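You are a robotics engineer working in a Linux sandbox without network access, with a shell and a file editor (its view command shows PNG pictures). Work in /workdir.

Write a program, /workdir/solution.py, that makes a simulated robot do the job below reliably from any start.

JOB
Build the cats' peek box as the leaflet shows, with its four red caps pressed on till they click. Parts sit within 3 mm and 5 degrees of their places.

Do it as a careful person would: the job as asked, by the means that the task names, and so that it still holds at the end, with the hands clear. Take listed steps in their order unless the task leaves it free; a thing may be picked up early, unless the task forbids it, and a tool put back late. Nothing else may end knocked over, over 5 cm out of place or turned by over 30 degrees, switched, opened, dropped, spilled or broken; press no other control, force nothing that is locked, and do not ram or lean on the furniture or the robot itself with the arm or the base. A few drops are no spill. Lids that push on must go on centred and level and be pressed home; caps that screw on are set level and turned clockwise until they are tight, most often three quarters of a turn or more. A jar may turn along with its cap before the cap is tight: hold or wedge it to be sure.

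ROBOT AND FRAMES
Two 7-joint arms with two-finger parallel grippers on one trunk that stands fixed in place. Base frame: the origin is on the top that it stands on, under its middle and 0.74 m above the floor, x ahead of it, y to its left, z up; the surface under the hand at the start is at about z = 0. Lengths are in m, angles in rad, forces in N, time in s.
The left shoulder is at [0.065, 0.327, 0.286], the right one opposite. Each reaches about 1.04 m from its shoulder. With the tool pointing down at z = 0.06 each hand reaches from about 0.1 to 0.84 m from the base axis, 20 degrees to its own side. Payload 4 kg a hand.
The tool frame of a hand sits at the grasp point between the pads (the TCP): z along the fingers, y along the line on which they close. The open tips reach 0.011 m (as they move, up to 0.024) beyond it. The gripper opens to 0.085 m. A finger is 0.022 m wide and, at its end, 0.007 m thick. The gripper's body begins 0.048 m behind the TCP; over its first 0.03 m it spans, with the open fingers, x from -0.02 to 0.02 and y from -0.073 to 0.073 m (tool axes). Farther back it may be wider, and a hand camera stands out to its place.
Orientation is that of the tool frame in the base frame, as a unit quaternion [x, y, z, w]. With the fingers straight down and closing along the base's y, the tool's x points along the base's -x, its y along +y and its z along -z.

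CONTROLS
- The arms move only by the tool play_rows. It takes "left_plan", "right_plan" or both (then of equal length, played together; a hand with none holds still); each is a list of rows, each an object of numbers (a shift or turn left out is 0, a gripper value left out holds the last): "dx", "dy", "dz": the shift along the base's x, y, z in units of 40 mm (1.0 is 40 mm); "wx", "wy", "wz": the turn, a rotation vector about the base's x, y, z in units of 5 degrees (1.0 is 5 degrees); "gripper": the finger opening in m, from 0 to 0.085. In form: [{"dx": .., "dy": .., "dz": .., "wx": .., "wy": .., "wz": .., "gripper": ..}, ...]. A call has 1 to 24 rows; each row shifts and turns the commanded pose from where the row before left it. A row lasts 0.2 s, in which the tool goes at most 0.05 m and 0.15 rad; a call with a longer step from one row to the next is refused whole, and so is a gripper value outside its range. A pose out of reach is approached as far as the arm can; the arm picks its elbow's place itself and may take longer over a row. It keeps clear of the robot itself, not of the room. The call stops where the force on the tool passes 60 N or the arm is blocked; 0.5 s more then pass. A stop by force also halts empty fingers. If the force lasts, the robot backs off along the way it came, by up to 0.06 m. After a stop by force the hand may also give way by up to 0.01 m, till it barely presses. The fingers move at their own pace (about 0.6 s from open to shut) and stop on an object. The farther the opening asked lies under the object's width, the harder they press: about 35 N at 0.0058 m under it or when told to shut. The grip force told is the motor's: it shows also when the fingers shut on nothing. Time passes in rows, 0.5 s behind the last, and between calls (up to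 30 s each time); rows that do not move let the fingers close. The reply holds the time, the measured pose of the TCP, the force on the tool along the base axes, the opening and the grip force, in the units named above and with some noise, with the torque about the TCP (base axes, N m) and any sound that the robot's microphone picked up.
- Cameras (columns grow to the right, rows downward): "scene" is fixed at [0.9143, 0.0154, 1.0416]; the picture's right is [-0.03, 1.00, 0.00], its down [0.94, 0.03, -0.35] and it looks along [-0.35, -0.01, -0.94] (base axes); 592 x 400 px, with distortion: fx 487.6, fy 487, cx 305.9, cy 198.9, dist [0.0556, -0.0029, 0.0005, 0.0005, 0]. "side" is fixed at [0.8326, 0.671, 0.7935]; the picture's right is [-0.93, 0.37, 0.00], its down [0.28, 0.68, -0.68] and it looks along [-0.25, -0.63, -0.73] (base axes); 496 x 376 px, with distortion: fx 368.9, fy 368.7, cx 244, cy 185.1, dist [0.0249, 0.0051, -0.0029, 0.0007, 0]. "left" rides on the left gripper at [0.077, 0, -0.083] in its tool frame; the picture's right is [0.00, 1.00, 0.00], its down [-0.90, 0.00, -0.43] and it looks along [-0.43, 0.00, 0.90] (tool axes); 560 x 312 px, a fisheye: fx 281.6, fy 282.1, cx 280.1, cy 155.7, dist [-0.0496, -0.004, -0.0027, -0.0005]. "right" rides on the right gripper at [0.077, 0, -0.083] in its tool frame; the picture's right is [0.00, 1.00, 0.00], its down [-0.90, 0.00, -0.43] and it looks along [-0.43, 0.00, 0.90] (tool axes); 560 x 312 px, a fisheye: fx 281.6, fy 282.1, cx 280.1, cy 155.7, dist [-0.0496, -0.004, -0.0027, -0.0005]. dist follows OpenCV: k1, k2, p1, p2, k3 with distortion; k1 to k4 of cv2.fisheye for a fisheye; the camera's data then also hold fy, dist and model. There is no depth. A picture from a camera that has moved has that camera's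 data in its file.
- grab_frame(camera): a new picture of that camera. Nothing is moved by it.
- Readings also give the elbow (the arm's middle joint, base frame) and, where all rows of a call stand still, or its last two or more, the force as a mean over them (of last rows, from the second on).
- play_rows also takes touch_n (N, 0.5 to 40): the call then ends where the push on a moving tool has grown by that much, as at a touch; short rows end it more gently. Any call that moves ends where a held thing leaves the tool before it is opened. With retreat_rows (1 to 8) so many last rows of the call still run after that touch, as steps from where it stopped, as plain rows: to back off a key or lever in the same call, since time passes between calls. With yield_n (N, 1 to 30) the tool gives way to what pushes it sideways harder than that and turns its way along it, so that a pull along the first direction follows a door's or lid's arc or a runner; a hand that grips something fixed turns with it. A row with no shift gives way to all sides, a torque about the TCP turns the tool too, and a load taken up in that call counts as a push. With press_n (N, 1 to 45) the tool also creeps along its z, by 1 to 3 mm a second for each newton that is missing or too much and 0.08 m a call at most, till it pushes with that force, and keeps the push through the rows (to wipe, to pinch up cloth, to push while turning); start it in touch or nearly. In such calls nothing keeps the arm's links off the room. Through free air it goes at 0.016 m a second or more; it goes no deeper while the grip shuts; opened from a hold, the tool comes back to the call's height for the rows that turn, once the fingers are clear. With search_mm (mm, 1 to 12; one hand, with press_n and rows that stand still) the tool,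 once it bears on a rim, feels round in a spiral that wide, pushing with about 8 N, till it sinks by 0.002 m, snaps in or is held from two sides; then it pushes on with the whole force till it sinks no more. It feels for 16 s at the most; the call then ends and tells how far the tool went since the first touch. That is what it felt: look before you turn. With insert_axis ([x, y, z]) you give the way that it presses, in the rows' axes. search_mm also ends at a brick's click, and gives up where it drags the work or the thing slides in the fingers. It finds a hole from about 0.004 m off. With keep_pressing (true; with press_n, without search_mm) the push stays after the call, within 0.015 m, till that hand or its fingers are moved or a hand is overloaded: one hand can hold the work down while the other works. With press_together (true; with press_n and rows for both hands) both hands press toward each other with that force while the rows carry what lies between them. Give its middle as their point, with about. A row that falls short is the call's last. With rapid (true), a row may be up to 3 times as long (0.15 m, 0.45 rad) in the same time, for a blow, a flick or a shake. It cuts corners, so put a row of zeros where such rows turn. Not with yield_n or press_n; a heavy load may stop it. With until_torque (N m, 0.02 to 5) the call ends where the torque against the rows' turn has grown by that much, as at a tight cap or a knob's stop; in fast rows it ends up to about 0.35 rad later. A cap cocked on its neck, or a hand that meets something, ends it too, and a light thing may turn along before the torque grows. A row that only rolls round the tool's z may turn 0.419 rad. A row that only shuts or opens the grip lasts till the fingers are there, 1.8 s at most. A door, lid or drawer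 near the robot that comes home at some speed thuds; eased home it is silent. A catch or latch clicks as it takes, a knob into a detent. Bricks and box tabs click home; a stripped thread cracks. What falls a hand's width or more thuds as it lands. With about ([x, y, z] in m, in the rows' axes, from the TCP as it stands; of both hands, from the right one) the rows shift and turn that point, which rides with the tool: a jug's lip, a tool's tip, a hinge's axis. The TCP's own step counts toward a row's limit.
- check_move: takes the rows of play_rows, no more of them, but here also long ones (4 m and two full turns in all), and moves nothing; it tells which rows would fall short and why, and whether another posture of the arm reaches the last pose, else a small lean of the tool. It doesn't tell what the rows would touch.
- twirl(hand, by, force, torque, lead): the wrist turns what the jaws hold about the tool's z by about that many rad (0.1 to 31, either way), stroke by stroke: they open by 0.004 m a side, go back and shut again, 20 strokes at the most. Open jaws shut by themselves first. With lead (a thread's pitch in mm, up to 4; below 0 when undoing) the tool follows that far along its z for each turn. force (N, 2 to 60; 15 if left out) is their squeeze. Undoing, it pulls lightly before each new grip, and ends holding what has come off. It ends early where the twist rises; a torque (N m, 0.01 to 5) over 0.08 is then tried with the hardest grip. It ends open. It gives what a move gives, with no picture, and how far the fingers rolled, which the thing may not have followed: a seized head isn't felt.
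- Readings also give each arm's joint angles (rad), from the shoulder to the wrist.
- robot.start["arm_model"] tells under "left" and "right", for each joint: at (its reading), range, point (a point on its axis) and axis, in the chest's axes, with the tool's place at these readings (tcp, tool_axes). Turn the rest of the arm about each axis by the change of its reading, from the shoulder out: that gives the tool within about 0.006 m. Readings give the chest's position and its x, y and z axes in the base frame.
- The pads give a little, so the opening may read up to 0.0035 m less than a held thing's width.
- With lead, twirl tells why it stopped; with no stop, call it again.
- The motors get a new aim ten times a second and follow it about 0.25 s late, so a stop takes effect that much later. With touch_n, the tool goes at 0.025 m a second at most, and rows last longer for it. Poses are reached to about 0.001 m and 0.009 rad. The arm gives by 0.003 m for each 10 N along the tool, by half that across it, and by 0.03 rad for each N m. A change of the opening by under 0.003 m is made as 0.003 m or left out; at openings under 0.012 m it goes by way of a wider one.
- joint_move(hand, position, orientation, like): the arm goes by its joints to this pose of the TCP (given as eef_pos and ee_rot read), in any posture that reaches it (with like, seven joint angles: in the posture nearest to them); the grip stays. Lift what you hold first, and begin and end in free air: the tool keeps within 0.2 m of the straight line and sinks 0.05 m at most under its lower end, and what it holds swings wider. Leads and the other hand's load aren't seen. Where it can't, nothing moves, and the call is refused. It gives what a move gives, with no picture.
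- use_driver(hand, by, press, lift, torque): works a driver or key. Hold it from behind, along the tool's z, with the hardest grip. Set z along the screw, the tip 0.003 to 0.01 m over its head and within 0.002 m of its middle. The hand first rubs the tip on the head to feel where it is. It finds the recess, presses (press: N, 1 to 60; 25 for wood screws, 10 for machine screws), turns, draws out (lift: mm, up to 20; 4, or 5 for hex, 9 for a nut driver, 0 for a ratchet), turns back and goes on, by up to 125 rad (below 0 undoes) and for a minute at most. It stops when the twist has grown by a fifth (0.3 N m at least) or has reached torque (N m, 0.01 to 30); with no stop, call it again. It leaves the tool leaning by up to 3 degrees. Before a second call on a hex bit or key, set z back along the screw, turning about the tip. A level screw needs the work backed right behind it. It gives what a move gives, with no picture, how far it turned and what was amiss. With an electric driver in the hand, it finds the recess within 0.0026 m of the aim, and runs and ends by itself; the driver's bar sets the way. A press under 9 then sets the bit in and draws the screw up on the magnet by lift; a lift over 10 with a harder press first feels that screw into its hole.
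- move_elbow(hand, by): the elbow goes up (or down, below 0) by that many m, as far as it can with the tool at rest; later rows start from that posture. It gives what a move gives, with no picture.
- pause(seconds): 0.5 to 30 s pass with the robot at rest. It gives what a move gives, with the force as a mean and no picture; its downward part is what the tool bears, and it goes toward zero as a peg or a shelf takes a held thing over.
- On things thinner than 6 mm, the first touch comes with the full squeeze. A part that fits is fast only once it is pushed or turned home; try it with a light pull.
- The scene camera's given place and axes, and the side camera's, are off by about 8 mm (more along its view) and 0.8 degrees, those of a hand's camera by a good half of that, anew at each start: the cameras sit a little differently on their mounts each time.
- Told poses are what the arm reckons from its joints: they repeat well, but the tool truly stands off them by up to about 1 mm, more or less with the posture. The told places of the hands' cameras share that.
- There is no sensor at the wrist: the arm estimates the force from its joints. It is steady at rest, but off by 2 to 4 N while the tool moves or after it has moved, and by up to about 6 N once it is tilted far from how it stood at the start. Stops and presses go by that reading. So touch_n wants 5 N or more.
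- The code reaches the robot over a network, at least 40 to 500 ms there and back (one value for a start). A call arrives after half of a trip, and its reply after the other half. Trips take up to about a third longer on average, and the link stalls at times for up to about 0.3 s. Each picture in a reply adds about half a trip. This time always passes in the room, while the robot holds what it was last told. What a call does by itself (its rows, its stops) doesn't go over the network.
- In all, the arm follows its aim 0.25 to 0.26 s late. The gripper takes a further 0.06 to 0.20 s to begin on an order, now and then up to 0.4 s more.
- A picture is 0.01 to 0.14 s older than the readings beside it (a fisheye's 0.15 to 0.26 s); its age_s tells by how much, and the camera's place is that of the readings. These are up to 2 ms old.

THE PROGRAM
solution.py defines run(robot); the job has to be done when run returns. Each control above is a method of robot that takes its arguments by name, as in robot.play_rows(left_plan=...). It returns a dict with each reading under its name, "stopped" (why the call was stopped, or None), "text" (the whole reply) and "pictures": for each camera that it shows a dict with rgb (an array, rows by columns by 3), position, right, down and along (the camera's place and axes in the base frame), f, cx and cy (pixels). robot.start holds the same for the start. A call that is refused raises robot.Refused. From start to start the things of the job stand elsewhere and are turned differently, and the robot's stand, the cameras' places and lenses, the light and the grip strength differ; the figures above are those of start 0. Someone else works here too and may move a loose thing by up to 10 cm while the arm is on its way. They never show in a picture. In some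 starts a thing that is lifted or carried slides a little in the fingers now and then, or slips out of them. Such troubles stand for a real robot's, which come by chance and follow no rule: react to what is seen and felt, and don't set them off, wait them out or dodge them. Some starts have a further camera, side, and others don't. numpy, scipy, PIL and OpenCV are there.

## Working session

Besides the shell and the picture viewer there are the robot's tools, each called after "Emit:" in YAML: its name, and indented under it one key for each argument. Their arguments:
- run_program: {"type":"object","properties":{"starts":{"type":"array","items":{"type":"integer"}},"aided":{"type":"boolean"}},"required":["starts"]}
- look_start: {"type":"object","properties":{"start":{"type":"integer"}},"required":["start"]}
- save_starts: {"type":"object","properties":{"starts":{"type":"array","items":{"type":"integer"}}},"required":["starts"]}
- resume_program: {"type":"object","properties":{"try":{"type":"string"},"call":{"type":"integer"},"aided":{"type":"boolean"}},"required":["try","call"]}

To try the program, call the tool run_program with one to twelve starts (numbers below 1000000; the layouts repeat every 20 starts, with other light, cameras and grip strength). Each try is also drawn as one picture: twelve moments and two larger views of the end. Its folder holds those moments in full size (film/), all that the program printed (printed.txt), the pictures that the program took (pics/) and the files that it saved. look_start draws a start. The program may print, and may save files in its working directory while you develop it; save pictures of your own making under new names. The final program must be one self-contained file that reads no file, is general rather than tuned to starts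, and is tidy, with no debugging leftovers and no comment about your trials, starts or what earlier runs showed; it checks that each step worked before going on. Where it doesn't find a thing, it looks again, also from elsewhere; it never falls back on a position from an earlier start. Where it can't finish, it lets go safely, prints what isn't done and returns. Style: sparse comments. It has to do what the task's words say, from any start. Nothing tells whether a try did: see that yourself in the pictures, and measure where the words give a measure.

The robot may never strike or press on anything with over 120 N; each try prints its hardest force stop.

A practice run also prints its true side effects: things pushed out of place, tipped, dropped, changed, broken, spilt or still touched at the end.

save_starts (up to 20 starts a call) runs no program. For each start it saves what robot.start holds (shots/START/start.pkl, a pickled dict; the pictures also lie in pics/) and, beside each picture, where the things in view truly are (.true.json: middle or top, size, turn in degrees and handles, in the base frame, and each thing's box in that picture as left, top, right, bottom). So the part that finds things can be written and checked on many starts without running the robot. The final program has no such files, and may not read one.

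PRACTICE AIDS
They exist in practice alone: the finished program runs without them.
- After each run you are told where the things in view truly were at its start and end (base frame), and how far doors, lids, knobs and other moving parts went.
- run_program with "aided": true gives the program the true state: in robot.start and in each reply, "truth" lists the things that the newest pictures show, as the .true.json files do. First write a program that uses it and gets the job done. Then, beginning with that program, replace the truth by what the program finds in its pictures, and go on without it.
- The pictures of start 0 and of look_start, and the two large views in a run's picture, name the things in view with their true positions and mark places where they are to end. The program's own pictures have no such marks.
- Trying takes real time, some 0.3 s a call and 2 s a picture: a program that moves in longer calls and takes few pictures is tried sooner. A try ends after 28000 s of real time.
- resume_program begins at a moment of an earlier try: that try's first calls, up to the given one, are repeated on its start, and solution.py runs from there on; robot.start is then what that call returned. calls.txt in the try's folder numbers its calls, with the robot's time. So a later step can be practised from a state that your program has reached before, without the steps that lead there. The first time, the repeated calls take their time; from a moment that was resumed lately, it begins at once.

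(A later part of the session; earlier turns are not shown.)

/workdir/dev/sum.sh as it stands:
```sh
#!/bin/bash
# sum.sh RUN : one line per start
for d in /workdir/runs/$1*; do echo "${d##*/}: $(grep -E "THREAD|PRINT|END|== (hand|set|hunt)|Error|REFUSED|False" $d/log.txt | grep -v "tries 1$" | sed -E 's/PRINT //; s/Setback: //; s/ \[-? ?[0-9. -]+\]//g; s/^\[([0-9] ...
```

Emit:
run_program:
  starts: [242,243,244,246,251,253,255,256]
  aided: true

```text
start 242: the program ran to its end; ended at 1680 s after 808 calls; force stops 0; side effects: peek cap is still touched; picture: runs/016_start242/film.png
truly, at the start (base frame, m): corner post middle [0.635, -0.305, 0.053], turned -180.0 degrees; corner post middle [0.635, -0.239, 0.053], turned 90.0 degrees; corner post middle [0.635, -0.173, 0.053], turned 0.0 degrees; corner post middle [0.635, -0.107, 0.053], turned -180.0 degrees; long wall middle [0.455, 0.355, 0.038], turned 90.0 degrees; short wall middle [0.555, 0.355, 0.039], turned 90.0 degrees; long wall middle [0.405, 0.355, 0.038], turned 90.0 degrees; short wall middle [0.505, 0.355, 0.039], turned 90.0 degrees; long divider middle [0.655, 0.355, 0.04], turned 90.0 degrees; short divider middle [0.605, 0.355, 0.041], turned 90.0 degrees; peek box lid middle [0.465, -0.205, 0.033], turned 90.0 degrees; post cap middle [0.711, -0.124, 0.015], turned -93.0 degrees; post cap middle [0.648, 0.05, 0.02], turned 90.0 degrees; post cap middle [0.648, 0.11, 0.02], turned 90.0 degrees; post cap middle [0.712, 0.343, 0.014], turned 132.0 degrees; peek box floor middle [0.5, 0.08, 0.018], turned 90.0 degrees
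truly, at the end (base frame, m): corner post middle [0.567, 0.178, 0.057], turned 179.0 degrees; corner post middle [0.433, -0.017, 0.057], turned 0.0 degrees; corner post middle [0.568, -0.016, 0.057], turned 90.0 degrees; corner post middle [0.433, 0.177, 0.057], turned -89.0 degrees; long wall middle [0.568, 0.081, 0.054], turned -90.0 degrees; short wall middle [0.501, -0.016, 0.055], turned 0.0 degrees; long wall middle [0.433, 0.081, 0.054], turned -90.0 degrees; short wall middle [0.501, 0.178, 0.055], turned 0.0 degrees; long divider middle [0.5, 0.081, 0.052], turned -90.0 degrees; short divider middle [0.5, 0.08, 0.053], turned 180.0 degrees; peek box lid middle [0.5, 0.081, 0.099], turned 90.0 degrees; post cap middle [0.712, -0.124, 0.015], turned -94.0 degrees; post cap middle [0.648, 0.05, 0.02], turned 90.0 degrees; post cap middle [0.433, -0.017, 0.102], turned -102.0 degrees; post cap middle [0.713, 0.343, 0.014], turned 132.0 degrees; peek box floor middle [0.5, 0.08, 0.018], turned 90.0 degrees
CRASH

start 243: the program ran to its end; ended at 1129 s after 643 calls; force stops 0; side effects: peek cap is still touched; picture: runs/016_start243/film.png
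truly, at the start (base frame, m): corner post middle [0.613, -0.47, 0.042], turned 134.0 degrees; corner post middle [0.679, -0.439, 0.052], turned -148.0 degrees; corner post middle [0.635, -0.273, 0.053], turned 0.0 degrees; corner post middle [0.677, -0.22, 0.052], turned 134.0 degrees; long wall middle [0.455, 0.255, 0.038], turned 90.0 degrees; short wall middle [0.555, 0.255, 0.039], turned 90.0 degrees; long wall middle [0.405, 0.255, 0.038], turned 90.0 degrees; short wall middle [0.505, 0.255, 0.039], turned 90.0 degrees; long divider middle [0.655, 0.255, 0.04], turned 90.0 degrees; short divider middle [0.605, 0.255, 0.041], turned 90.0 degrees; peek box lid middle [0.465, -0.305, 0.033], turned 90.0 degrees; post cap middle [0.648, -0.11, 0.02], turned 90.0 degrees; post cap middle [0.713, -0.028, 0.014], turned 26.0 degrees; post cap middle [0.526, 0.124, 0.02], turned -84.0 degrees; post cap middle [0.648, 0.07, 0.02], turned 90.0 degrees; peek box leaflet middle [0.227, 0.073, 0.133], turned 91.0 degrees
truly, at the end (base frame, m): corner post middle [0.566, -0.115, 0.057], turned 88.0 degrees; corner post middle [0.431, 0.079, 0.057], turned -89.0 degrees; corner post middle [0.432, -0.115, 0.057], turned 0.0 degrees; corner post middle [0.565, 0.079, 0.057], turned 180.0 degrees; long wall middle [0.566, -0.018, 0.054], turned 90.0 degrees; short wall middle [0.5, -0.115, 0.055], turned -180.0 degrees; long wall middle [0.432, -0.018, 0.054], turned 90.0 degrees; short wall middle [0.498, 0.08, 0.055], turned -180.0 degrees; long divider middle [0.498, -0.018, 0.052], turned 90.0 degrees; short divider middle [0.499, -0.018, 0.053], turned -180.0 degrees; peek box lid middle [0.499, -0.018, 0.099], turned -90.0 degrees; post cap middle [0.432,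 -0.115, 0.101], turned -13.0 degrees; post cap middle [0.714, -0.028, 0.014], turned 26.0 degrees; post cap middle [0.526, 0.124, 0.02], turned -84.0 degrees; post cap middle [0.648, 0.07, 0.02], turned 90.0 degrees; peek box floor middle [0.499, -0.018, 0.018], turned 90.0 degrees
CRASH

start 244: the program ran to its end; ended at 3037 s after 1358 calls; force stops 0; side effects: none; picture: runs/016_start244/film.png
truly, at the start (base frame, m): corner post middle [0.543, -0.404, 0.013], turned 161.0 degrees; corner post middle [0.635, -0.239, 0.053], turned 90.0 degrees; corner post middle [0.635, -0.173, 0.053], turned 0.0 degrees; corner post middle [0.635, -0.107, 0.053], turned 180.0 degrees; long wall middle [0.455, 0.355, 0.038], turned 90.0 degrees; short wall middle [0.555, 0.355, 0.039], turned 90.0 degrees; long wall middle [0.405, 0.355, 0.038], turned 90.0 degrees; short wall middle [0.505, 0.355, 0.039], turned 90.0 degrees; long divider middle [0.655, 0.355, 0.04], turned 90.0 degrees; short divider middle [0.605, 0.355, 0.041], turned 90.0 degrees; peek box lid middle [0.465, -0.205, 0.033], turned 90.0 degrees; post cap middle [0.648, -0.01, 0.02], turned 90.0 degrees; post cap middle [0.633, 0.072, 0.02], turned -89.0 degrees; post cap middle [0.648, 0.11, 0.02], turned 90.0 degrees; post cap middle [0.648, 0.17, 0.02], turned 90.0 degrees; peek box floor middle [0.5, 0.08, 0.018], turned 90.0 degrees
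truly, at the end (base frame, m): corner post middle [0.543, -0.404, 0.013], turned 161.0 degrees; corner post middle [0.635, -0.239, 0.053], turned 90.0 degrees; corner post middle [0.635, -0.173, 0.053], turned 0.0 degrees; corner post middle [0.635, -0.107, 0.053], turned 180.0 degrees; long wall middle [0.455, 0.355, 0.038], turned 90.0 degrees; short wall middle [0.555, 0.355, 0.039], turned 90.0 degrees; long wall middle [0.405, 0.355, 0.038], turned 90.0 degrees; short wall middle [0.505, 0.355, 0.039], turned 90.0 degrees; long divider middle [0.507, 0.08, 0.052], turned 90.0 degrees; short divider middle [0.605, 0.355, 0.041], turned 90.0 degrees; peek box lid middle [0.465, -0.205, 0.033], turned 90.0 degrees; post cap middle [0.648, -0.01, 0.02], turned 90.0 degrees; post cap middle [0.633, 0.072, 0.02], turned -89.0 degrees; post cap middle [0.648, 0.11, 0.02], turned 90.0 degrees; post cap middle [0.648, 0.17, 0.02], turned 90.0 degrees; tea towel middle [0.75, -0.702, 0.142], its own corners [[0.917, -0.815, 0.14], [0.915, -0.811, 0.142], [0.908, -0.812, 0.143], [0.904, -0.812, 0.146]], 27% lying open

start 246: the program ran to its end; ended at 1577 s after 816 calls; force stops 0; side effects: peek cap is still touched; picture: runs/016_start246/film.png
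truly, at the start (base frame, m): corner post middle [0.582, -0.325, 0.042], turned -102.0 degrees; corner post middle [0.693, -0.374, 0.013], turned -174.0 degrees; corner post middle [0.645, -0.37, 0.013], turned -172.0 degrees; corner post middle [0.635, -0.057, 0.053], turned 180.0 degrees; long wall middle [0.455, 0.405, 0.038], turned 90.0 degrees; short wall middle [0.555, 0.405, 0.039], turned 90.0 degrees; long wall middle [0.405, 0.405, 0.038], turned 90.0 degrees; short wall middle [0.505, 0.405, 0.039], turned 90.0 degrees; long divider middle [0.655, 0.405, 0.04], turned 90.0 degrees; short divider middle [0.605, 0.405, 0.041], turned 90.0 degrees; peek box lid middle [0.465, -0.155, 0.033], turned 90.0 degrees; post cap middle [0.648, 0.04, 0.02], turned 90.0 degrees; post cap middle [0.693, 0.138, 0.02], turned -175.0 degrees; post cap middle [0.648, 0.16, 0.02], turned 90.0 degrees; post cap middle [0.713, 0.177, 0.014], turned 2.0 degrees; peek box leaflet middle [0.207, 0.052, 0.133], turned 95.0 degrees
truly, at the end (base frame, m): corner post middle [0.568, 0.035, 0.057], turned 91.0 degrees; corner post middle [0.432, 0.228, 0.057], turned -90.0 degrees; corner post middle [0.566, 0.23, 0.057], turned -179.0 degrees; corner post middle [0.434, 0.034, 0.057], turned 1.0 degrees; long wall middle [0.567, 0.133, 0.054], turned -89.0 degrees; short wall middle [0.499, 0.229, 0.055], turned -179.0 degrees; long wall middle [0.433, 0.131, 0.054], turned 91.0 degrees; short wall middle [0.502, 0.035, 0.055], turned -179.0 degrees; long divider middle [0.5, 0.132, 0.052], turned -89.0 degrees; short divider middle [0.5, 0.132, 0.053], turned -179.0 degrees; peek box lid middle [0.501, 0.132, 0.099], turned 90.0 degrees; post cap middle [0.648, 0.04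, 0.02], turned 90.0 degrees; post cap middle [0.693, 0.138, 0.02], turned -175.0 degrees; post cap middle [0.569, 0.035, 0.101], turned 81.0 degrees; post cap middle [0.713, 0.177, 0.014], turned 2.0 degrees; joinery board middle [0.53, 0.13, 0.013], turned 90.0 degrees
CRASH

start 251: the program ran to its end; ended at 1146 s after 700 calls; force stops 0; side effects: peek cap is still touched; picture: runs/016_start251/film.png
truly, at the start (base frame, m): corner post middle [0.567, -0.52, 0.013], turned -166.0 degrees; corner post middle [0.671, -0.474, 0.042], turned 142.0 degrees; corner post middle [0.635, -0.273, 0.053], turned 0.0 degrees; corner post middle [0.635, -0.207, 0.053], turned -180.0 degrees; long wall middle [0.455, 0.255, 0.038], turned 90.0 degrees; short wall middle [0.555, 0.255, 0.039], turned 90.0 degrees; long wall middle [0.405, 0.255, 0.038], turned 90.0 degrees; short wall middle [0.505, 0.255, 0.039], turned 90.0 degrees; long divider middle [0.655, 0.255, 0.04], turned 90.0 degrees; short divider middle [0.605, 0.255, 0.041], turned 90.0 degrees; peek box lid middle [0.405, -0.341, 0.031], turned 3.0 degrees; post cap middle [0.648, -0.11, 0.02], turned 90.0 degrees; post cap middle [0.648, -0.05, 0.02], turned 90.0 degrees; post cap middle [0.648, 0.01, 0.02], turned 90.0 degrees; post cap middle [0.648, 0.07, 0.02], turned 90.0 degrees; peek box leaflet middle [0.188, 0.043, 0.133], turned 89.0 degrees
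truly, at the end (base frame, m): corner post middle [0.567, 0.077, 0.057], turned -180.0 degrees; corner post middle [0.433, 0.077, 0.057], turned -90.0 degrees; corner post middle [0.433, -0.117, 0.057], turned 0.0 degrees; corner post middle [0.568, -0.117, 0.057], turned 89.0 degrees; long wall middle [0.434, -0.02, 0.054], turned -90.0 degrees; short wall middle [0.5, 0.077, 0.055], turned 0.0 degrees; long wall middle [0.568, -0.02, 0.054], turned 90.0 degrees; short wall middle [0.501, -0.117, 0.055], turned 180.0 degrees; long divider middle [0.5, -0.02, 0.052], turned 90.0 degrees; short divider middle [0.5, -0.02, 0.053], turned 180.0 degrees; peek box lid middle [0.501, -0.02, 0.099], turned -90.0 degrees; post cap middle [0.401, -0.127, 0.02], turned -102.0 degrees; post cap middle [0.434, -0.117, 0.101], turned 23.0 degrees; post cap middle [0.648, 0.01, 0.02], turned 90.0 degrees; post cap middle [0.648, 0.07, 0.02], turned 90.0 degrees; peek box floor middle [0.5, -0.02, 0.018], turned 90.0 degrees
CRASH

start 253: the program ran to its end; ended at 1281 s after 640 calls; force stops 0; side effects: peek cap is still touched; picture: runs/016_start253/film.png
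truly, at the start (base frame, m): corner post middle [0.519, -0.409, 0.013], turned -5.0 degrees; corner post middle [0.635, -0.239, 0.053], turned 90.0 degrees; corner post middle [0.635, -0.173, 0.053], turned 0.0 degrees; corner post middle [0.709, 0.165, 0.042], turned -86.0 degrees; long wall middle [0.455, 0.355, 0.038], turned 90.0 degrees; short wall middle [0.555, 0.355, 0.039], turned 90.0 degrees; long wall middle [0.405, 0.355, 0.038], turned 90.0 degrees; short wall middle [0.505, 0.355, 0.039], turned 90.0 degrees; long divider middle [0.655, 0.355, 0.04], turned 90.0 degrees; short divider middle [0.605, 0.355, 0.041], turned 90.0 degrees; peek box lid middle [0.405, -0.275, 0.033], turned 90.0 degrees; post cap middle [0.577, -0.126, 0.02], turned -104.0 degrees; post cap middle [0.648, 0.05, 0.02], turned 90.0 degrees; post cap middle [0.696, 0.078, 0.02], turned -130.0 degrees; post cap middle [0.651, 0.09, 0.02], turned -177.0 degrees; peek box floor middle [0.5, 0.08, 0.018], turned 90.0 degrees
truly, at the end (base frame, m): corner post middle [0.568, -0.017, 0.057], turned 87.0 degrees; corner post middle [0.434, 0.177, 0.057], turned -91.0 degrees; corner post middle [0.434, -0.017, 0.057], turned 0.0 degrees; corner post middle [0.568, 0.177, 0.057], turned 180.0 degrees; long wall middle [0.568, 0.081, 0.054], turned 90.0 degrees; short wall middle [0.501, 0.177, 0.055], turned -180.0 degrees; long wall middle [0.434, 0.081, 0.054], turned 90.0 degrees; short wall middle [0.501, -0.016, 0.055], turned -180.0 degrees; long divider middle [0.501, 0.081, 0.052], turned 90.0 degrees; short divider middle [0.501, 0.081, 0.053], turned -180.0 degrees; peek box lid middle [0.501, 0.08, 0.099], turned 90.0 degrees; post cap middle [0.568, -0.017,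 0.102], turned -15.0 degrees; post cap middle [0.648, 0.05, 0.02], turned 90.0 degrees; post cap middle [0.696, 0.078, 0.02], turned -130.0 degrees; post cap middle [0.651, 0.09, 0.02], turned -177.0 degrees; joinery board middle [0.53, 0.08, 0.013], turned 90.0 degrees
CRASH

start 255: the program ran to its end; ended at 1066 s after 652 calls; force stops 0; side effects: peek cap is still touched; picture: runs/016_start255/film.png
truly, at the start (base frame, m): corner post middle [0.625, -0.435, 0.052], turned 75.0 degrees; corner post middle [0.567, -0.523, 0.013], turned -161.0 degrees; corner post middle [0.585, -0.273, 0.053], turned 0.0 degrees; corner post middle [0.585, -0.207, 0.053], turned 180.0 degrees; long wall middle [0.405, 0.255, 0.038], turned 90.0 degrees; short wall middle [0.505, 0.255, 0.039], turned 90.0 degrees; long wall middle [0.355, 0.255, 0.038], turned 90.0 degrees; short wall middle [0.455, 0.255, 0.039], turned 90.0 degrees; long divider middle [0.605, 0.255, 0.04], turned 90.0 degrees; short divider middle [0.555, 0.255, 0.041], turned 90.0 degrees; peek box lid middle [0.415, -0.305, 0.033], turned 90.0 degrees; post cap middle [0.598, -0.11, 0.02], turned 90.0 degrees; post cap middle [0.598, -0.05, 0.02], turned 90.0 degrees; post cap middle [0.598, 0.01, 0.02], turned 90.0 degrees; post cap middle [0.598, 0.07, 0.02], turned 90.0 degrees; peek box floor middle [0.45, -0.02, 0.018], turned 90.0 degrees
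truly, at the end (base frame, m): corner post middle [0.517, -0.117, 0.057], turned 90.0 degrees; corner post middle [0.517, 0.077, 0.057], turned -180.0 degrees; corner post middle [0.383, -0.117, 0.057], turned 0.0 degrees; corner post middle [0.383, 0.077, 0.057], turned -89.0 degrees; long wall middle [0.518, -0.02, 0.054], turned -90.0 degrees; short wall middle [0.451, -0.117, 0.055], turned 180.0 degrees; long wall middle [0.384, -0.02, 0.054], turned -90.0 degrees; short wall middle [0.45, 0.077, 0.055], turned 180.0 degrees; long divider middle [0.45, -0.02, 0.052], turned -90.0 degrees; short divider middle [0.45, -0.02, 0.053], turned 180.0 degrees; peek box lid middle [0.451, -0.02, 0.099], turned -90.0 degrees; post cap middle [0.598, -0.11, 0.02], turned 90.0 degrees; post cap middle [0.598, -0.05, 0.02], turned 90.0 degrees; post cap middle [0.598, 0.01, 0.02], turned 90.0 degrees; post cap middle [0.384, -0.117, 0.101], turned -11.0 degrees; peek box floor middle [0.45, -0.02, 0.018], turned 90.0 degrees
CRASH

start 256: the program ran to its end; ended at 2918 s after 1375 calls; force stops 0; side effects: none; picture: runs/016_start256/film.png
truly, at the start (base frame, m): corner post middle [0.553, -0.274, 0.042], turned -101.0 degrees; corner post middle [0.599, -0.315, 0.013], turned 152.0 degrees; corner post middle [0.635, -0.073, 0.053], turned 0.0 degrees; corner post middle [0.595, -0.024, 0.052], turned -168.0 degrees; long wall middle [0.455, 0.455, 0.038], turned 90.0 degrees; short wall middle [0.555, 0.455, 0.039], turned 90.0 degrees; long wall middle [0.405, 0.455, 0.038], turned 90.0 degrees; short wall middle [0.505, 0.455, 0.039], turned 90.0 degrees; long divider middle [0.655, 0.455, 0.04], turned 90.0 degrees; short divider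 middle [0.605, 0.455, 0.041], turned 90.0 degrees; peek box lid middle [0.465, -0.105, 0.033], turned 90.0 degrees; post cap middle [0.511, 0.347, 0.02], turned -29.0 degrees; post cap middle [0.648, 0.15, 0.02], turned 90.0 degrees; post cap middle [0.648, 0.21, 0.02], turned 90.0 degrees; post cap middle [0.648, 0.27, 0.02], turned 90.0 degrees; peek box floor middle [0.5, 0.18, 0.018], turned 90.0 degrees
truly, at the end (base frame, m): corner post middle [0.553, -0.274, 0.042], turned -101.0 degrees; corner post middle [0.599, -0.315, 0.013], turned 152.0 degrees; corner post middle [0.635, -0.073, 0.053], turned 0.0 degrees; corner post middle [0.595, -0.024, 0.052], turned -168.0 degrees; long wall middle [0.455, 0.455, 0.038], turned 90.0 degrees; short wall middle [0.555, 0.455, 0.039], turned 90.0 degrees; long wall middle [0.405, 0.455, 0.038], turned 90.0 degrees; short wall middle [0.505, 0.455, 0.039], turned 90.0 degrees; long divider middle [0.507, 0.179, 0.052], turned 90.0 degrees; short divider middle [0.605, 0.455, 0.041], turned 90.0 degrees; peek box lid middle [0.465, -0.105, 0.033], turned 90.0 degrees; post cap middle [0.511, 0.347, 0.02], turned -29.0 degrees; post cap middle [0.648, 0.15, 0.02], turned 90.0 degrees; post cap middle [0.648, 0.21, 0.02], turned 90.0 degrees; post cap middle [0.648, 0.27, 0.02], turned 90.0 degrees; tea towel middle [0.75, -0.602, 0.142], its own corners [[0.917, -0.715, 0.14], [0.915, -0.711, 0.142], [0.908, -0.712, 0.143], [0.904, -0.712, 0.146]], 27% lying open
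```

```bash
cd /workdir; tail -8 runs/016_start243/log.txt | cut -c1-200; dev/sum.sh 016 12; sed -n 200,215p /tmp/mon.txt; pkill -f "seq 400"; awk -F'[][ ]' '$2>=88 && $2<=125' runs/016_start244/log.txt | cut -c1-200
```

```text
    try: return old(s, cap)
                ~~~^^^^^^^^
  File "solution.py", line 1882, in press
    for force in (25, 45) * on_pin:
                 ~~~~~~~~~^~~~~~~~
TypeError: can't multiply sequence by non-int of type 'numpy.bool'

[641 1129] END cpu 187 MB 330
016_start242: 78 == hunt cap #10|441 lost a long wall|456 == hunt long wall #92|587 lost a short wall|602 == hunt short wall #132|TypeError: can't multiply sequence by non-int of type 'numpy.bool'|808 END cpu 244 MB 330|
016_start243: 118 THREAD long divider 4 tries 2|555 REFUSED joint_move it found no way there; nothing moved|557 REFUSED joint_move it found no way there; nothing moved|592 sits post False misfit 0.7 lead 0 true[-0.4  0.3 -0.3] yaw180.0 ti|TypeError: can't multiply sequence by non-int of type 'numpy.bool'|641 END cpu 187 MB 330|
016_start244: 112 sits long divider False misfit 4.0 lead 0 true[ 6.4  0.4 -0.4] yaw|124 inspect long divider False +3 0.13 0 z[-0.  0.  1.] yaw-90 true[ 6|124 lost a long divider|138 == hunt long divider #22|255 == hunt long divider #32|342 no long divider is to be found|357 == hunt long divider #41|400 inspect long divider False +0 0.55 2 z[-0.16  0.   -0.99] yaw-90 t|443 no long divider is to be found|458 == hunt long divider #52|544 no long divider is to be found|559 == hunt long divider #61|
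016_start246: 246 the fingers could not get round the post|272 the fingers could not get round the post|303 the fingers could not get round the post|335 the fingers could not get round the post|368 the fingers could not get round the post|400 == hand_over  #97|451 == hand_over  #107|697 THREAD short wall 58 tries 2|TypeError: can't multiply sequence by non-int of type 'numpy.bool'|816 END cpu 230 MB 336|
016_start251: 157 THREAD short divider 4 tries 2|289 == hand_over  #57|488 THREAD short wall 58 tries 2|657 sits cap False misfit 1.0 lead -6 true[-32.4  -8.6 -79.1] yaw-102.|TypeError: can't multiply sequence by non-int of type 'numpy.bool'|700 END cpu 195 MB 339|
016_start253: 158 THREAD short divider 4 tries 2|291 == hand_over  #57|TypeError: can't multiply sequence by non-int of type 'numpy.bool'|640 END cpu 190 MB 335|
016_start255: 283 == hand_over  #57|431 THREAD long wall 58 tries 2|604 sits post False misfit 2.3 lead 3 true[-0.5 -1.3  0.3] yaw-180.0 t|TypeError: can't multiply sequence by non-int of type 'numpy.bool'|652 END cpu 189 MB 343|
016_start256: 110 sits long divider False misfit 4.5 lead 4 true[ 6.6 -1.  -0.5] yaw|122 inspect long divider False +3 0.15 6 z[-0. -0.  1.] yaw90 true[ 6.|122 lost a long divider|136 == hunt long divider #22|251 == hunt long divider #32|339 no long divider is to be found|354 == hunt long divider #41|442 no long divider is to be found|457 == hunt long divider #50|545 no long divider is to be found|560 == hunt long divider #59|648 no long divider is to be found|
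08:56:41
Mem:            3984        2276        1528          13         409        1708
USER       PID %CPU %MEM    VSZ   RSS TTY      STAT START   TIME COMMAND
08:57:01
Mem:            3984        2276        1529          13         408        1707
USER       PID %CPU %MEM    VSZ   RSS TTY      STAT START   TIME COMMAND
08:57:21
Mem:            3984        2280        1525          13         409        1704
USER       PID %CPU %MEM    VSZ   RSS TTY      STAT START   TIME COMMAND
[91 216] take left err [ 0.47 -0.12 -0.34  0.28  0.02  0.03] true[-0.8 -0.3 -0.8] yaw90.0 tilt0
[92 217]    width 0.0048 36.7 [-0.1, 0.8, 1.4]
[99 230] gauge [0.62 0.63 0.9 ] inhand [-0.6  0.   0.2  0.1  0.   0. ] floor [0.5 0.2 0.  0. ] obs [-0.2  0.1 -0. ] err [-1.5 -1.5 21.8  0.1  0.3  0. ] #14
[100 232]       lower 13.0 [0. 0.] [ 0.3 -0.7 13.3 -0.3 -0.4 -0.1] [0.6, 1.4, -0.7]
[102 232] gauge [0.59 0.67 0.91] inhand [-0.9  0.1  0.3  0.   0.  -0. ] floor [-0.2 -0.2  0.2 -0. ] obs [ 0.1  0.1 -0.5] err [ 0.6 -0.7 13.1 -0.2 -0.3  0. ] #15
[103 235]       lower 10.0 [0. 0.] [-0.5  0.5  9.6  0.2  0.4  0. ] [-0.6, 1.9, -0.1]
[104 237]       lower 6.5 [0. 0.] [ 0.7 -0.4  6.9 -0.2 -0.3  0. ] [-0.9, 0.9, -0.7]
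[105 239]       lower -1.0 [0. 0.] [ 0.3  0.1  0.3  0.2 -0.2 -0.1] [-0.3, 0.4, 1.5]
[107 239] gauge [0.61 0.61 0.86] inhand [-0.6 -0.   0.5  0.2  0.2 -0.1] floor [-0.4  0.1 -0.2  0. ] obs [ 0.1  0.2 -0.4] err [ 0.5  0.4  0.3  0.3 -0.1 -0.1] #16
[107 239] THREAD long divider 4 tries 1
[112 246] register 0.83 [ 0.4  0.2 -0.1 -0. ]
[112 246] sits long divider False [ 0.5 -0.7  3.1  0.2  1.1  0. ] misfit 4.0 [  0.39 331.11] lead 0 true[ 6.4  0.4 -0.4] yaw90.0 tilt15 #17
[112 246] == add long divider #18
[124 267] cand long divider [] #19
[124 267] inspect long divider False +3 0.13 0 [501  80  22] z[-0.  0.  1.] yaw-90 true[ 6.4  0.4 -0.4] yaw90.0 tilt15 #20
[124 267] PRINT Setback: lost a long divider
[124 267] == review  #21
```

```bash
cd /workdir && wc -l src/*.py dev/*.py && cat mk.sh
```

```text
   199 src/a_geom.py
   162 src/b_shapes.py
   241 src/c_vision.py
   207 src/d_search.py
   174 src/e_arm.py
   197 src/f_room.py
   201 src/g_find.py
   166 src/h_plan.py
   359 src/i_job.py
    50 dev/base.py
    10 dev/c1.py
    22 dev/cam0.py
    30 dev/e1.py
    70 dev/e2.py
    38 dev/e3.py
    17 dev/fake.py
    15 dev/g1.py
    83 dev/lib.py
    17 dev/mont.py
    33 dev/resume.py
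     7 dev/show.py
    26 dev/t1.py
    15 dev/t2.py
    30 dev/t3.py
    27 dev/t4.py
    33 dev/t5.py
    19 dev/t6.py
    15 dev/t7.py
     9 dev/t8.py
    10 dev/t9.py
   127 dev/tail.py
     8 dev/truthworld.py
    18 dev/w1.py
    23 dev/x1.py
     5 dev/zoom.py
  2663 total
#!/bin/bash
cd /workdir; if [ "$1" = final ]; then cat src/*.py > solution.py; else cat src/*.py dev/tail.py > solution.py; fi; python3 -m py_compile solution.py && rm -rf __pycache__
```

```bash
cd /workdir && cat src/i_job.py
```

```text
# ---------------------------------------------------------------- handling

DITHERS = np.array([(0, 0), (0, 0.6), (0, -0.6), (0.7, 0), (-0.7, 0), (0.8, 0.8), (-0.8, -0.8), (-0.8, 0.8),
                    (0.8, -0.8), (0, 1.4), (0, -1.4), (1.6, 0), (-1.6, 0)]) * MM
FREE_SPOTS = np.array(list(itertools.product(np.arange(-0.28, 0.1, 0.025), np.arange(-0.47, 0.34, 0.025))))


class Handler(Planner):
    """Takes parts, passes them from hand to hand, and puts them down."""

    def opening(self, part, tool, width):
        """The opening that leaves the fingers most room on both of their sides."""
        obstacles, way = self.obstacles(part), np.array([backed(tool, by) for by in (0, 0.015, 0.03, STAND_OFF)])
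        options = np.minimum(width + np.array([0.026, 0.02, 0.015, 0.01]), WIDE_OPEN)
        return max(options, key=lambda w: np.minimum(gripper(w).at(way).gap(obstacles), (w - width) / 2).sum())

    def pick(self, part, arm, g):
        G, width = (column[g] for column in grasps(part.shape)[:2])
        opening = self.opening(part, part.local @ G, width)
        self.travel(arm, backed(part.local @ G, STAND_OFF), opening)
        view, scene, before = self.snap(arm), self.standing(part), part.local
        fit([view], [part], {part: sigma(2, 2, 0.5, 0.3, 0.3, 1.5)}, scene)
        share, seen = support([view], part, scene)
        if share < 0.4 and seen > 15:
            part.local = before
            raise Setback(f'the {part.shape.name} is not where it was')
        goal = part.local @ G
        stopped = arm.slide(backed(goal, 0.025), touch_n=8)
        if not stopped:
            stopped = arm.steer(goal, 0.005, rest=1, touch_n=7)
        if apart(arm.at(), goal)[0] > 0.003:
            arm.slide(backed(arm.aim, STAND_OFF))
            raise Setback(f'the fingers could not get round the {part.shape.name}')
        if stopped:
            arm.slide(backed(arm.aim, 0.5 * MM))
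        self.take(arm, part, G, width, opening)
        up = part.at(self.tools())[:3, 2] * np.sign(part.at(self.tools())[2, 2])
        self.check(arm, arm.slide(shifted(arm.aim, 0.018 * (up if up[2] > 0.9 else EZ)), 0.006, touch_n=15))

    def take(self, arm, part, G, width, opening):
        arm.set_grip(0)
        if not arm.holds(width):
            arm.set_grip(opening)
            arm.slide(backed(arm.aim, STAND_OFF))
            raise Setback(f'the fingers missed the {part.shape.name}')
        arm.held, arm.grip = part, arm.width()
        off_aim = offset(inv(arm.at()) @ part.at(self.tools()), inv(G))
        part.parent, part.local = arm.side, nudged(inv(G), off_aim * (1, 0, 1, 0, 1, 0))

    def release(self, arm):
        part, arm.held = arm.held, None
        part.parent, part.local = None, part.at(self.tools())
        if arm.grip < 0.008:
            # A panel on its edge tips easily: it comes to rest between barely open fingers first.
            arm.play([], 0.008, rest=5)
        arm.set_grip(self.opening(part, arm.at(), arm.grip))
        arm.slide(backed(arm.aim, STAND_OFF), 0.017, rest=2)

    def hand_over(self, part, meeting, taker, g):
        giver = self.other(taker)
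        G, width = (column[g] for column in grasps(part.shape)[:2])
        self.park(taker)
        self.travel(giver, meeting @ inv(part.local))
        self.travel(taker, backed(part.at(self.tools()) @ G, 0.09), width + 0.018)
        for by in (0.04, 0):
            view = self.snap(taker)
            self.gauge(giver, [self.snap(giver), view])
            goal = view.told @ view.mount.local @ inv(view.eye()) @ part.at(self.tools()) @ G
            stopped = taker.steer(backed(goal, by), 0.005, rest=2, touch_n=8)
            if stopped or not giver.holds(giver.grip):
                taker.slide(backed(taker.aim, 0.08))
                self.check(giver, stopped)
        self.take(taker, part, G, width, width + 0.018)
        giver.held = None
        giver.set_grip(giver.grip + 0.018)
        giver.slide(backed(giver.aim, 0.09), 0.02)
        self.park(giver)
        self.check(taker)

    def gauge(self, arm, views, box=False):
        """Measures how a part sits in a hand, and with box where that stands, both as this hand reckons."""
        part, scene = arm.held, self.standing()
        firm = sigma(1, 0.3, 0.7, 0.3, 0.3, 0.3) * np.repeat([1, 1 if part.shape in (POST, *PANELS) else 3], 3)
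        slack = firm + sigma(2, 0, 3, 0, 3, 0)
        free, things = {view: ARM_ERROR for view in views if view.side != arm.side}, self.built() * box
        if box:
            self.floor.local = on_mat(self.floor.local)
            free[self.floor] = sigma(3, 3, 1, 0.15, 0.15, 1)
        stayed = Thing(part.shape, part.local, arm.side)
        fit(views, things or [stayed], free, self.things, (5, 4, 3, 2.2, 1.6, 1.2))
        fit(views, [stayed], {stayed: firm}, scene, (1.6, 1.2, 1, 0.8))
        jolts = RANDOM.normal(size=(4000, 6)) * sigma(5, 0.3, 6, 0.3, 12, 0.3) * RANDOM.uniform(0.1, 1, (4000, 1))
        guesses = np.array([pose(jolt[:3], rot(jolt[3:])) for jolt in jolts]) @ part.local
        scores = EdgeField(views, scene).scores(part.shape, views[0].tools[arm.side] @ guesses, 1.0, 120)
        moved = [Thing(part.shape, T, arm.side) for T in guesses[distinct(part.shape, guesses, scores, 5, 0.002)]]
        for trial in moved:
            fit(views, [trial], {trial: slack}, scene, (2, 1.6, 1.2, 1, 0.8))
        best = max([stayed, *moved], key=lambda trial: support(views, trial, scene)[0] + 0.04 * (trial is stayed))
        if best is not stayed:
            part.local = best.local
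        fit(views, [part, *things], {part: firm if best is stayed else slack, **free}, self.things, (1.4, 1.1, 0.9, 0.8))
        if box and pooled_support(views, things, self.things) < 0.45:
            raise Setback('the box is not as it was')

    def set_down(self, arm):
        """Lowers what a hand holds on to free ground, and lets go of it there."""
        self.check(arm)
        part = arm.held
        spots = apply(self.board.local, np.c_[FREE_SPOTS, np.zeros(len(FREE_SPOTS))])
        tools = np.array([pose(spot, turn(EZ, yaw) @ arm.aim[:3, :3]) for spot in spots for yaw in (-90, 0, 90)])
        points = apply(tools, self.bulk(arm).dotted(0.025))
        tools[:, 2, 3] += (Relief(self.obstacles(), CLEARANCE).at(points) - points[..., 2]).max(1)
        beside = Relief(self.obstacles(), 0.055).at(apply(tools @ part.local, part.shape.filling))
        within_reach = arm.posture(np.array([tool_pose(spot * (1, 1, 0)) for spot in tools[:, :3, 3]]))[0] > 0.36
        cost = (arm.strain(tools) + 50 * tools[:, 2, 3] - 5 * within_reach + 3 * (beside > MAT_TOP + 2 * MM).mean(1)
                + np.linalg.norm(tools[:, :3, 3] - arm.aim[:3, 3], axis=1))
        goal = tools[cost.argmin()]
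        self.travel(arm, shifted(goal, CLEARANCE * EZ))
        arm.slide(shifted(goal, -0.02 * EZ), 0.003, touch_n=6)
        self.release(arm)


# ---------------------------------------------------------------- fitting a part

class Fitting:
    """Brings a held part down on to its seat, watched by both hands' cameras."""

    def __init__(self, job, arm, seat):
        self.job, self.arm, self.part, self.seat = job, arm, arm.held, seat
        self.cameras, self.gates = [arm], np.array(GATES[self.part.shape]) * MM
        self.hover, self.aside, self.dithers = self.gates[0] + 0.018, np.zeros(2), itertools.cycle(DITHERS)

    def place(self):
        return self.job.floor.at() @ self.seat

    def goal(self, height):
        return shifted(self.place() @ pose(np.r_[self.aside, 0]), height * EZ) @ inv(self.part.local)

    def heights(self):
        """How high each corner of the part is over its place."""
        marks = self.part.shape.marks
        return (apply(self.part.at(self.job.tools()), marks) - apply(self.place(), marks))[:, 2]

    def measure(self):
        self.job.check(self.arm)
        self.job.gauge(self.arm, [self.job.snap(arm) for arm in self.cameras], box=True)

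    def lower(self, height, step, force=6):
        stopped = self.arm.steer(self.goal(height), step, rest=2, touch_n=force)
        self.job.check(self.arm)
        return stopped

    def lift(self, height):
        rise = max(height - self.heights().min(), 0)
        self.job.check(self.arm, self.arm.slide(shifted(self.arm.aim, rise * EZ), 0.005))

    def carry_out(self):
        job, arm, shape = self.job, self.arm, self.part.shape
        self.cameras, self.aside = [arm], np.zeros(2)
        job.travel(arm, self.goal(self.hover))
        views = [job.snap(arm)]
        with contextlib.suppress(Setback):
            views.append(job.look_at(self.part, 0.17 + shape.radius / 3, views, [job.other(arm)], self.hover))
            self.cameras.append(job.other(arm))
        job.check(arm)
        job.gauge(arm, views, box=True)
        self.lower(self.gates[0] + 0.009, 0.005)
        self.measure()
        for gate in self.gates:
            self.thread(gate)
        if shape is not CAP:
            self.send_home()

    def thread(self, gate):
        """Passes a height where the part has to thread in; where it catches, lifts it out and aims anew."""
        stages = np.arange(gate - 0.007, 0.004, -0.014) if gate == self.gates[-1] else []
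        for _ in range(5):
            for over, step in ((0.006, 0.004), (0.0025, 0.003)):
                if self.heights().mean() > gate + over + MM:
                    self.lower(gate + over, step)
            if all(self.sinks(height, gate) for height in [max(gate - 0.007, -MM), *stages[1:]]):
                return
            heights = self.heights()
            self.aside = next(self.dithers)
            if np.ptp(heights) > 0.002:
                self.aside = self.aside - 0.5 * MM * unit((heights - heights.mean()) @ self.part.shape.marks[:, :2])
            self.lift(gate + 0.006)
            self.measure()
        raise Setback(f'the {self.part.shape.name} does not go in')

    def sinks(self, height, gate):
        """Lowers the part, and tells whether all of it came along."""
        cap = self.part.shape is CAP
        self.lower(height, 0.002 if height > gate - 0.01 else 0.004, 10 if cap else 6)
        self.measure()
        height = max(height, 0)
        return self.heights().max() < (gate - 1.4 * MM if cap else height + min(0.45 * (gate - height), 3.2 * MM))

    def send_home(self):
        for force in (6, 10, 16):
            if self.heights().max() > 0.0012:
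                self.lower(-0.0003 * force, 0.003, force)
                self.measure()
            if np.ptp(self.heights()) > 0.006:
                break
        if self.heights().mean() > 0.003:
            raise Setback(f'the {self.part.shape.name} does not go home')


# ---------------------------------------------------------------- the job

class Job(Handler):
    def __init__(self, robot):
        super().__init__(robot)
        self.known, self.clicked = set(), set()

    def open_seats(self, shape):
        taken = [middle(shape, t.local) for t in self.built() if t.shape is shape]
        return [s for s in SEATS[shape] if all(np.linalg.norm(middle(shape, s) - spot) > 0.02 for spot in taken)]

    def undone(self):
        return [shape for shape in SEATS if self.open_seats(shape)]

    def unpressed(self):
        return [t for t in self.built() if t.shape is CAP and t not in self.clicked]

    def progress(self):
        return len(self.built()) + len(self.clicked)

    def build(self):
        """Takes step after step, till the box is done or a dozen in a row have brought it no further."""
        self.survey()
        best, stalls, lost, doubtful = 0, 0, None, False
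        while (self.undone() or self.unpressed()) and stalls < 12:
            try:
                for arm in self.arms:
                    if arm.held:
                        self.set_down(arm)
                if doubtful:
                    self.review()
                if lost:
                    self.hunt(lost.shape, lost.near)
                lost, doubtful = None, False
                if self.unpressed():
                    self.press(self.unpressed()[0])
                else:
                    self.add(self.undone()[0])
            except Setback as setback:
                print('Setback:', setback)
                self.known.clear()
                lost, doubtful = setback if isinstance(setback, Lost) else lost, True
            stalls += 1
            if self.progress() > best:
                best, stalls = self.progress(), 0
                # What the lid and the caps will shut in is looked over once more before they go on.
                doubtful |= any(self.undone()[:1] == [s] and len(self.open_seats(s)) == len(SEATS[s]) for s in (LID, CAP))

    def add(self, shape):
        """Fits one more part of a shape."""
        if not self.loose(shape):
            self.hunt(shape)
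        views = []
        for part in self.loose(shape):
            if part not in self.known and not self.inspect(part, views):
                self.things.remove(part)
                raise Lost(shape, part.centre())
            self.known.add(part)
            for seat in self.open_seats(shape):
                if misfit(shape, part.local, self.floor.at() @ seat) < SEATED:
                    part.parent, part.local = self.floor, seat
                    return
        parts = self.loose(shape)
        if not parts:
            raise Setback(f'no {shape.name} is to be found')
        plan = self.plan([t for t in parts if self.over_box(t.centre()[None])] or parts, self.open_seats(shape))
        part, (arm, g), clicks = plan.part, plan.holds[0], self.clicks
        with self.attempt(arm, part.local @ grasps(shape)[0][g]):
            self.pick(part, arm, g)
            if plan.meeting is not None:
                self.hand_over(part, plan.meeting, *plan.holds[1])
        arm = plan.holds[-1][0]
        with self.attempt(arm, self.floor.at() @ plan.seat @ inv(part.local)):
            self.fit_in(arm, plan.seat)
        self.release(arm)
        if self.clicks > clicks:
            self.clicked.add(part)
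        self.confirm(part, plan.seat)

    def fit_in(self, arm, seat):
        """Seats a held part; after a setback the box is looked over, and if it is whole the part is tried again."""
        fitting, count = Fitting(self, arm, seat), len(self.built())
        for tries_left in (2, 1, 0):
            try:
                return fitting.carry_out()
            except Setback as setback:
                if not (arm.held and tries_left):
                    raise
                print('Setback:', setback)
            fitting.lift(fitting.hover)
            self.review()
            if len(self.built()) < count:
                raise Setback('the box has come apart')

    @contextlib.contextmanager
    def attempt(self, arm, tool):
        """Notes a hand's pose where it leads to a setback, so that the next plan prefers another."""
        try:
            yield
        except Setback as setback:
            if not isinstance(setback, Lost):
                arm.failures.append(tool)
            raise

    def confirm(self, part, seat):
        views = [self.snap(arm) for arm in self.arms]
        part.parent, part.local = self.floor, seat
        self.register(views, part)
        if not self.sits(part, views):
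            part.parent, part.local = None, part.at()
            self.known.discard(part)

    def press(self, cap):
        """Presses a cap home with the shut fingertips, harder if no click is heard."""
        crown = apply(cap.at(), CAP_HEIGHT * EZ[None])[0]
        tools = np.array([tool_pose(crown + tip_reach(0) * EZ, yaw) for yaw in range(0, 360, 30)])
        options = [(strain + np.linalg.norm(offset(T, arm.aim) * (3, 3, 3, 0.3, 0.3, 0.3)), arm, T)
                   for arm in self.arms for strain, T in zip(arm.strain(shifted(tools, 0.03 * EZ)), tools)]
        _, arm, goal = min(options, key=lambda option: option[0])
        self.travel(arm, shifted(goal, 0.025 * EZ), 0)
        clicks = self.clicks
        arm.steer(shifted(goal, -0.003 * EZ), 0.004, touch_n=6)
        on_pin = -0.0025 < arm.at()[2, 3] - goal[2, 3] < 0.008
        for force in (25, 45) * on_pin:
            if self.clicks == clicks:
                arm.play([], rest=10, press_n=force, insert_axis=[0, 0, -1])
        if on_pin and self.clicks == clicks:
            arm.slide(shifted(arm.at(), -0.017 * EZ), 0.0015, rest=3)
        home = self.clicks > clicks or on_pin and arm.at()[2, 3] < goal[2, 3] + 0.8 * MM
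        arm.slide(shifted(arm.aim, STAND_OFF * EZ), 0.01, rest=2)
        arm.set_grip(0.045)
        if not home:
            raise Setback('a cap did not click')
        self.clicked.add(cap)


def run(robot):
    job = Job(robot)
    try:
        job.build()
    except Setback as setback:
        print('Stopped:', setback)
    for arm in job.arms:
        with contextlib.suppress(Setback):
            if arm.held:
                job.set_down(arm)
            job.park(arm)
    print('Not done:', [shape.name for shape in job.undone()])
```

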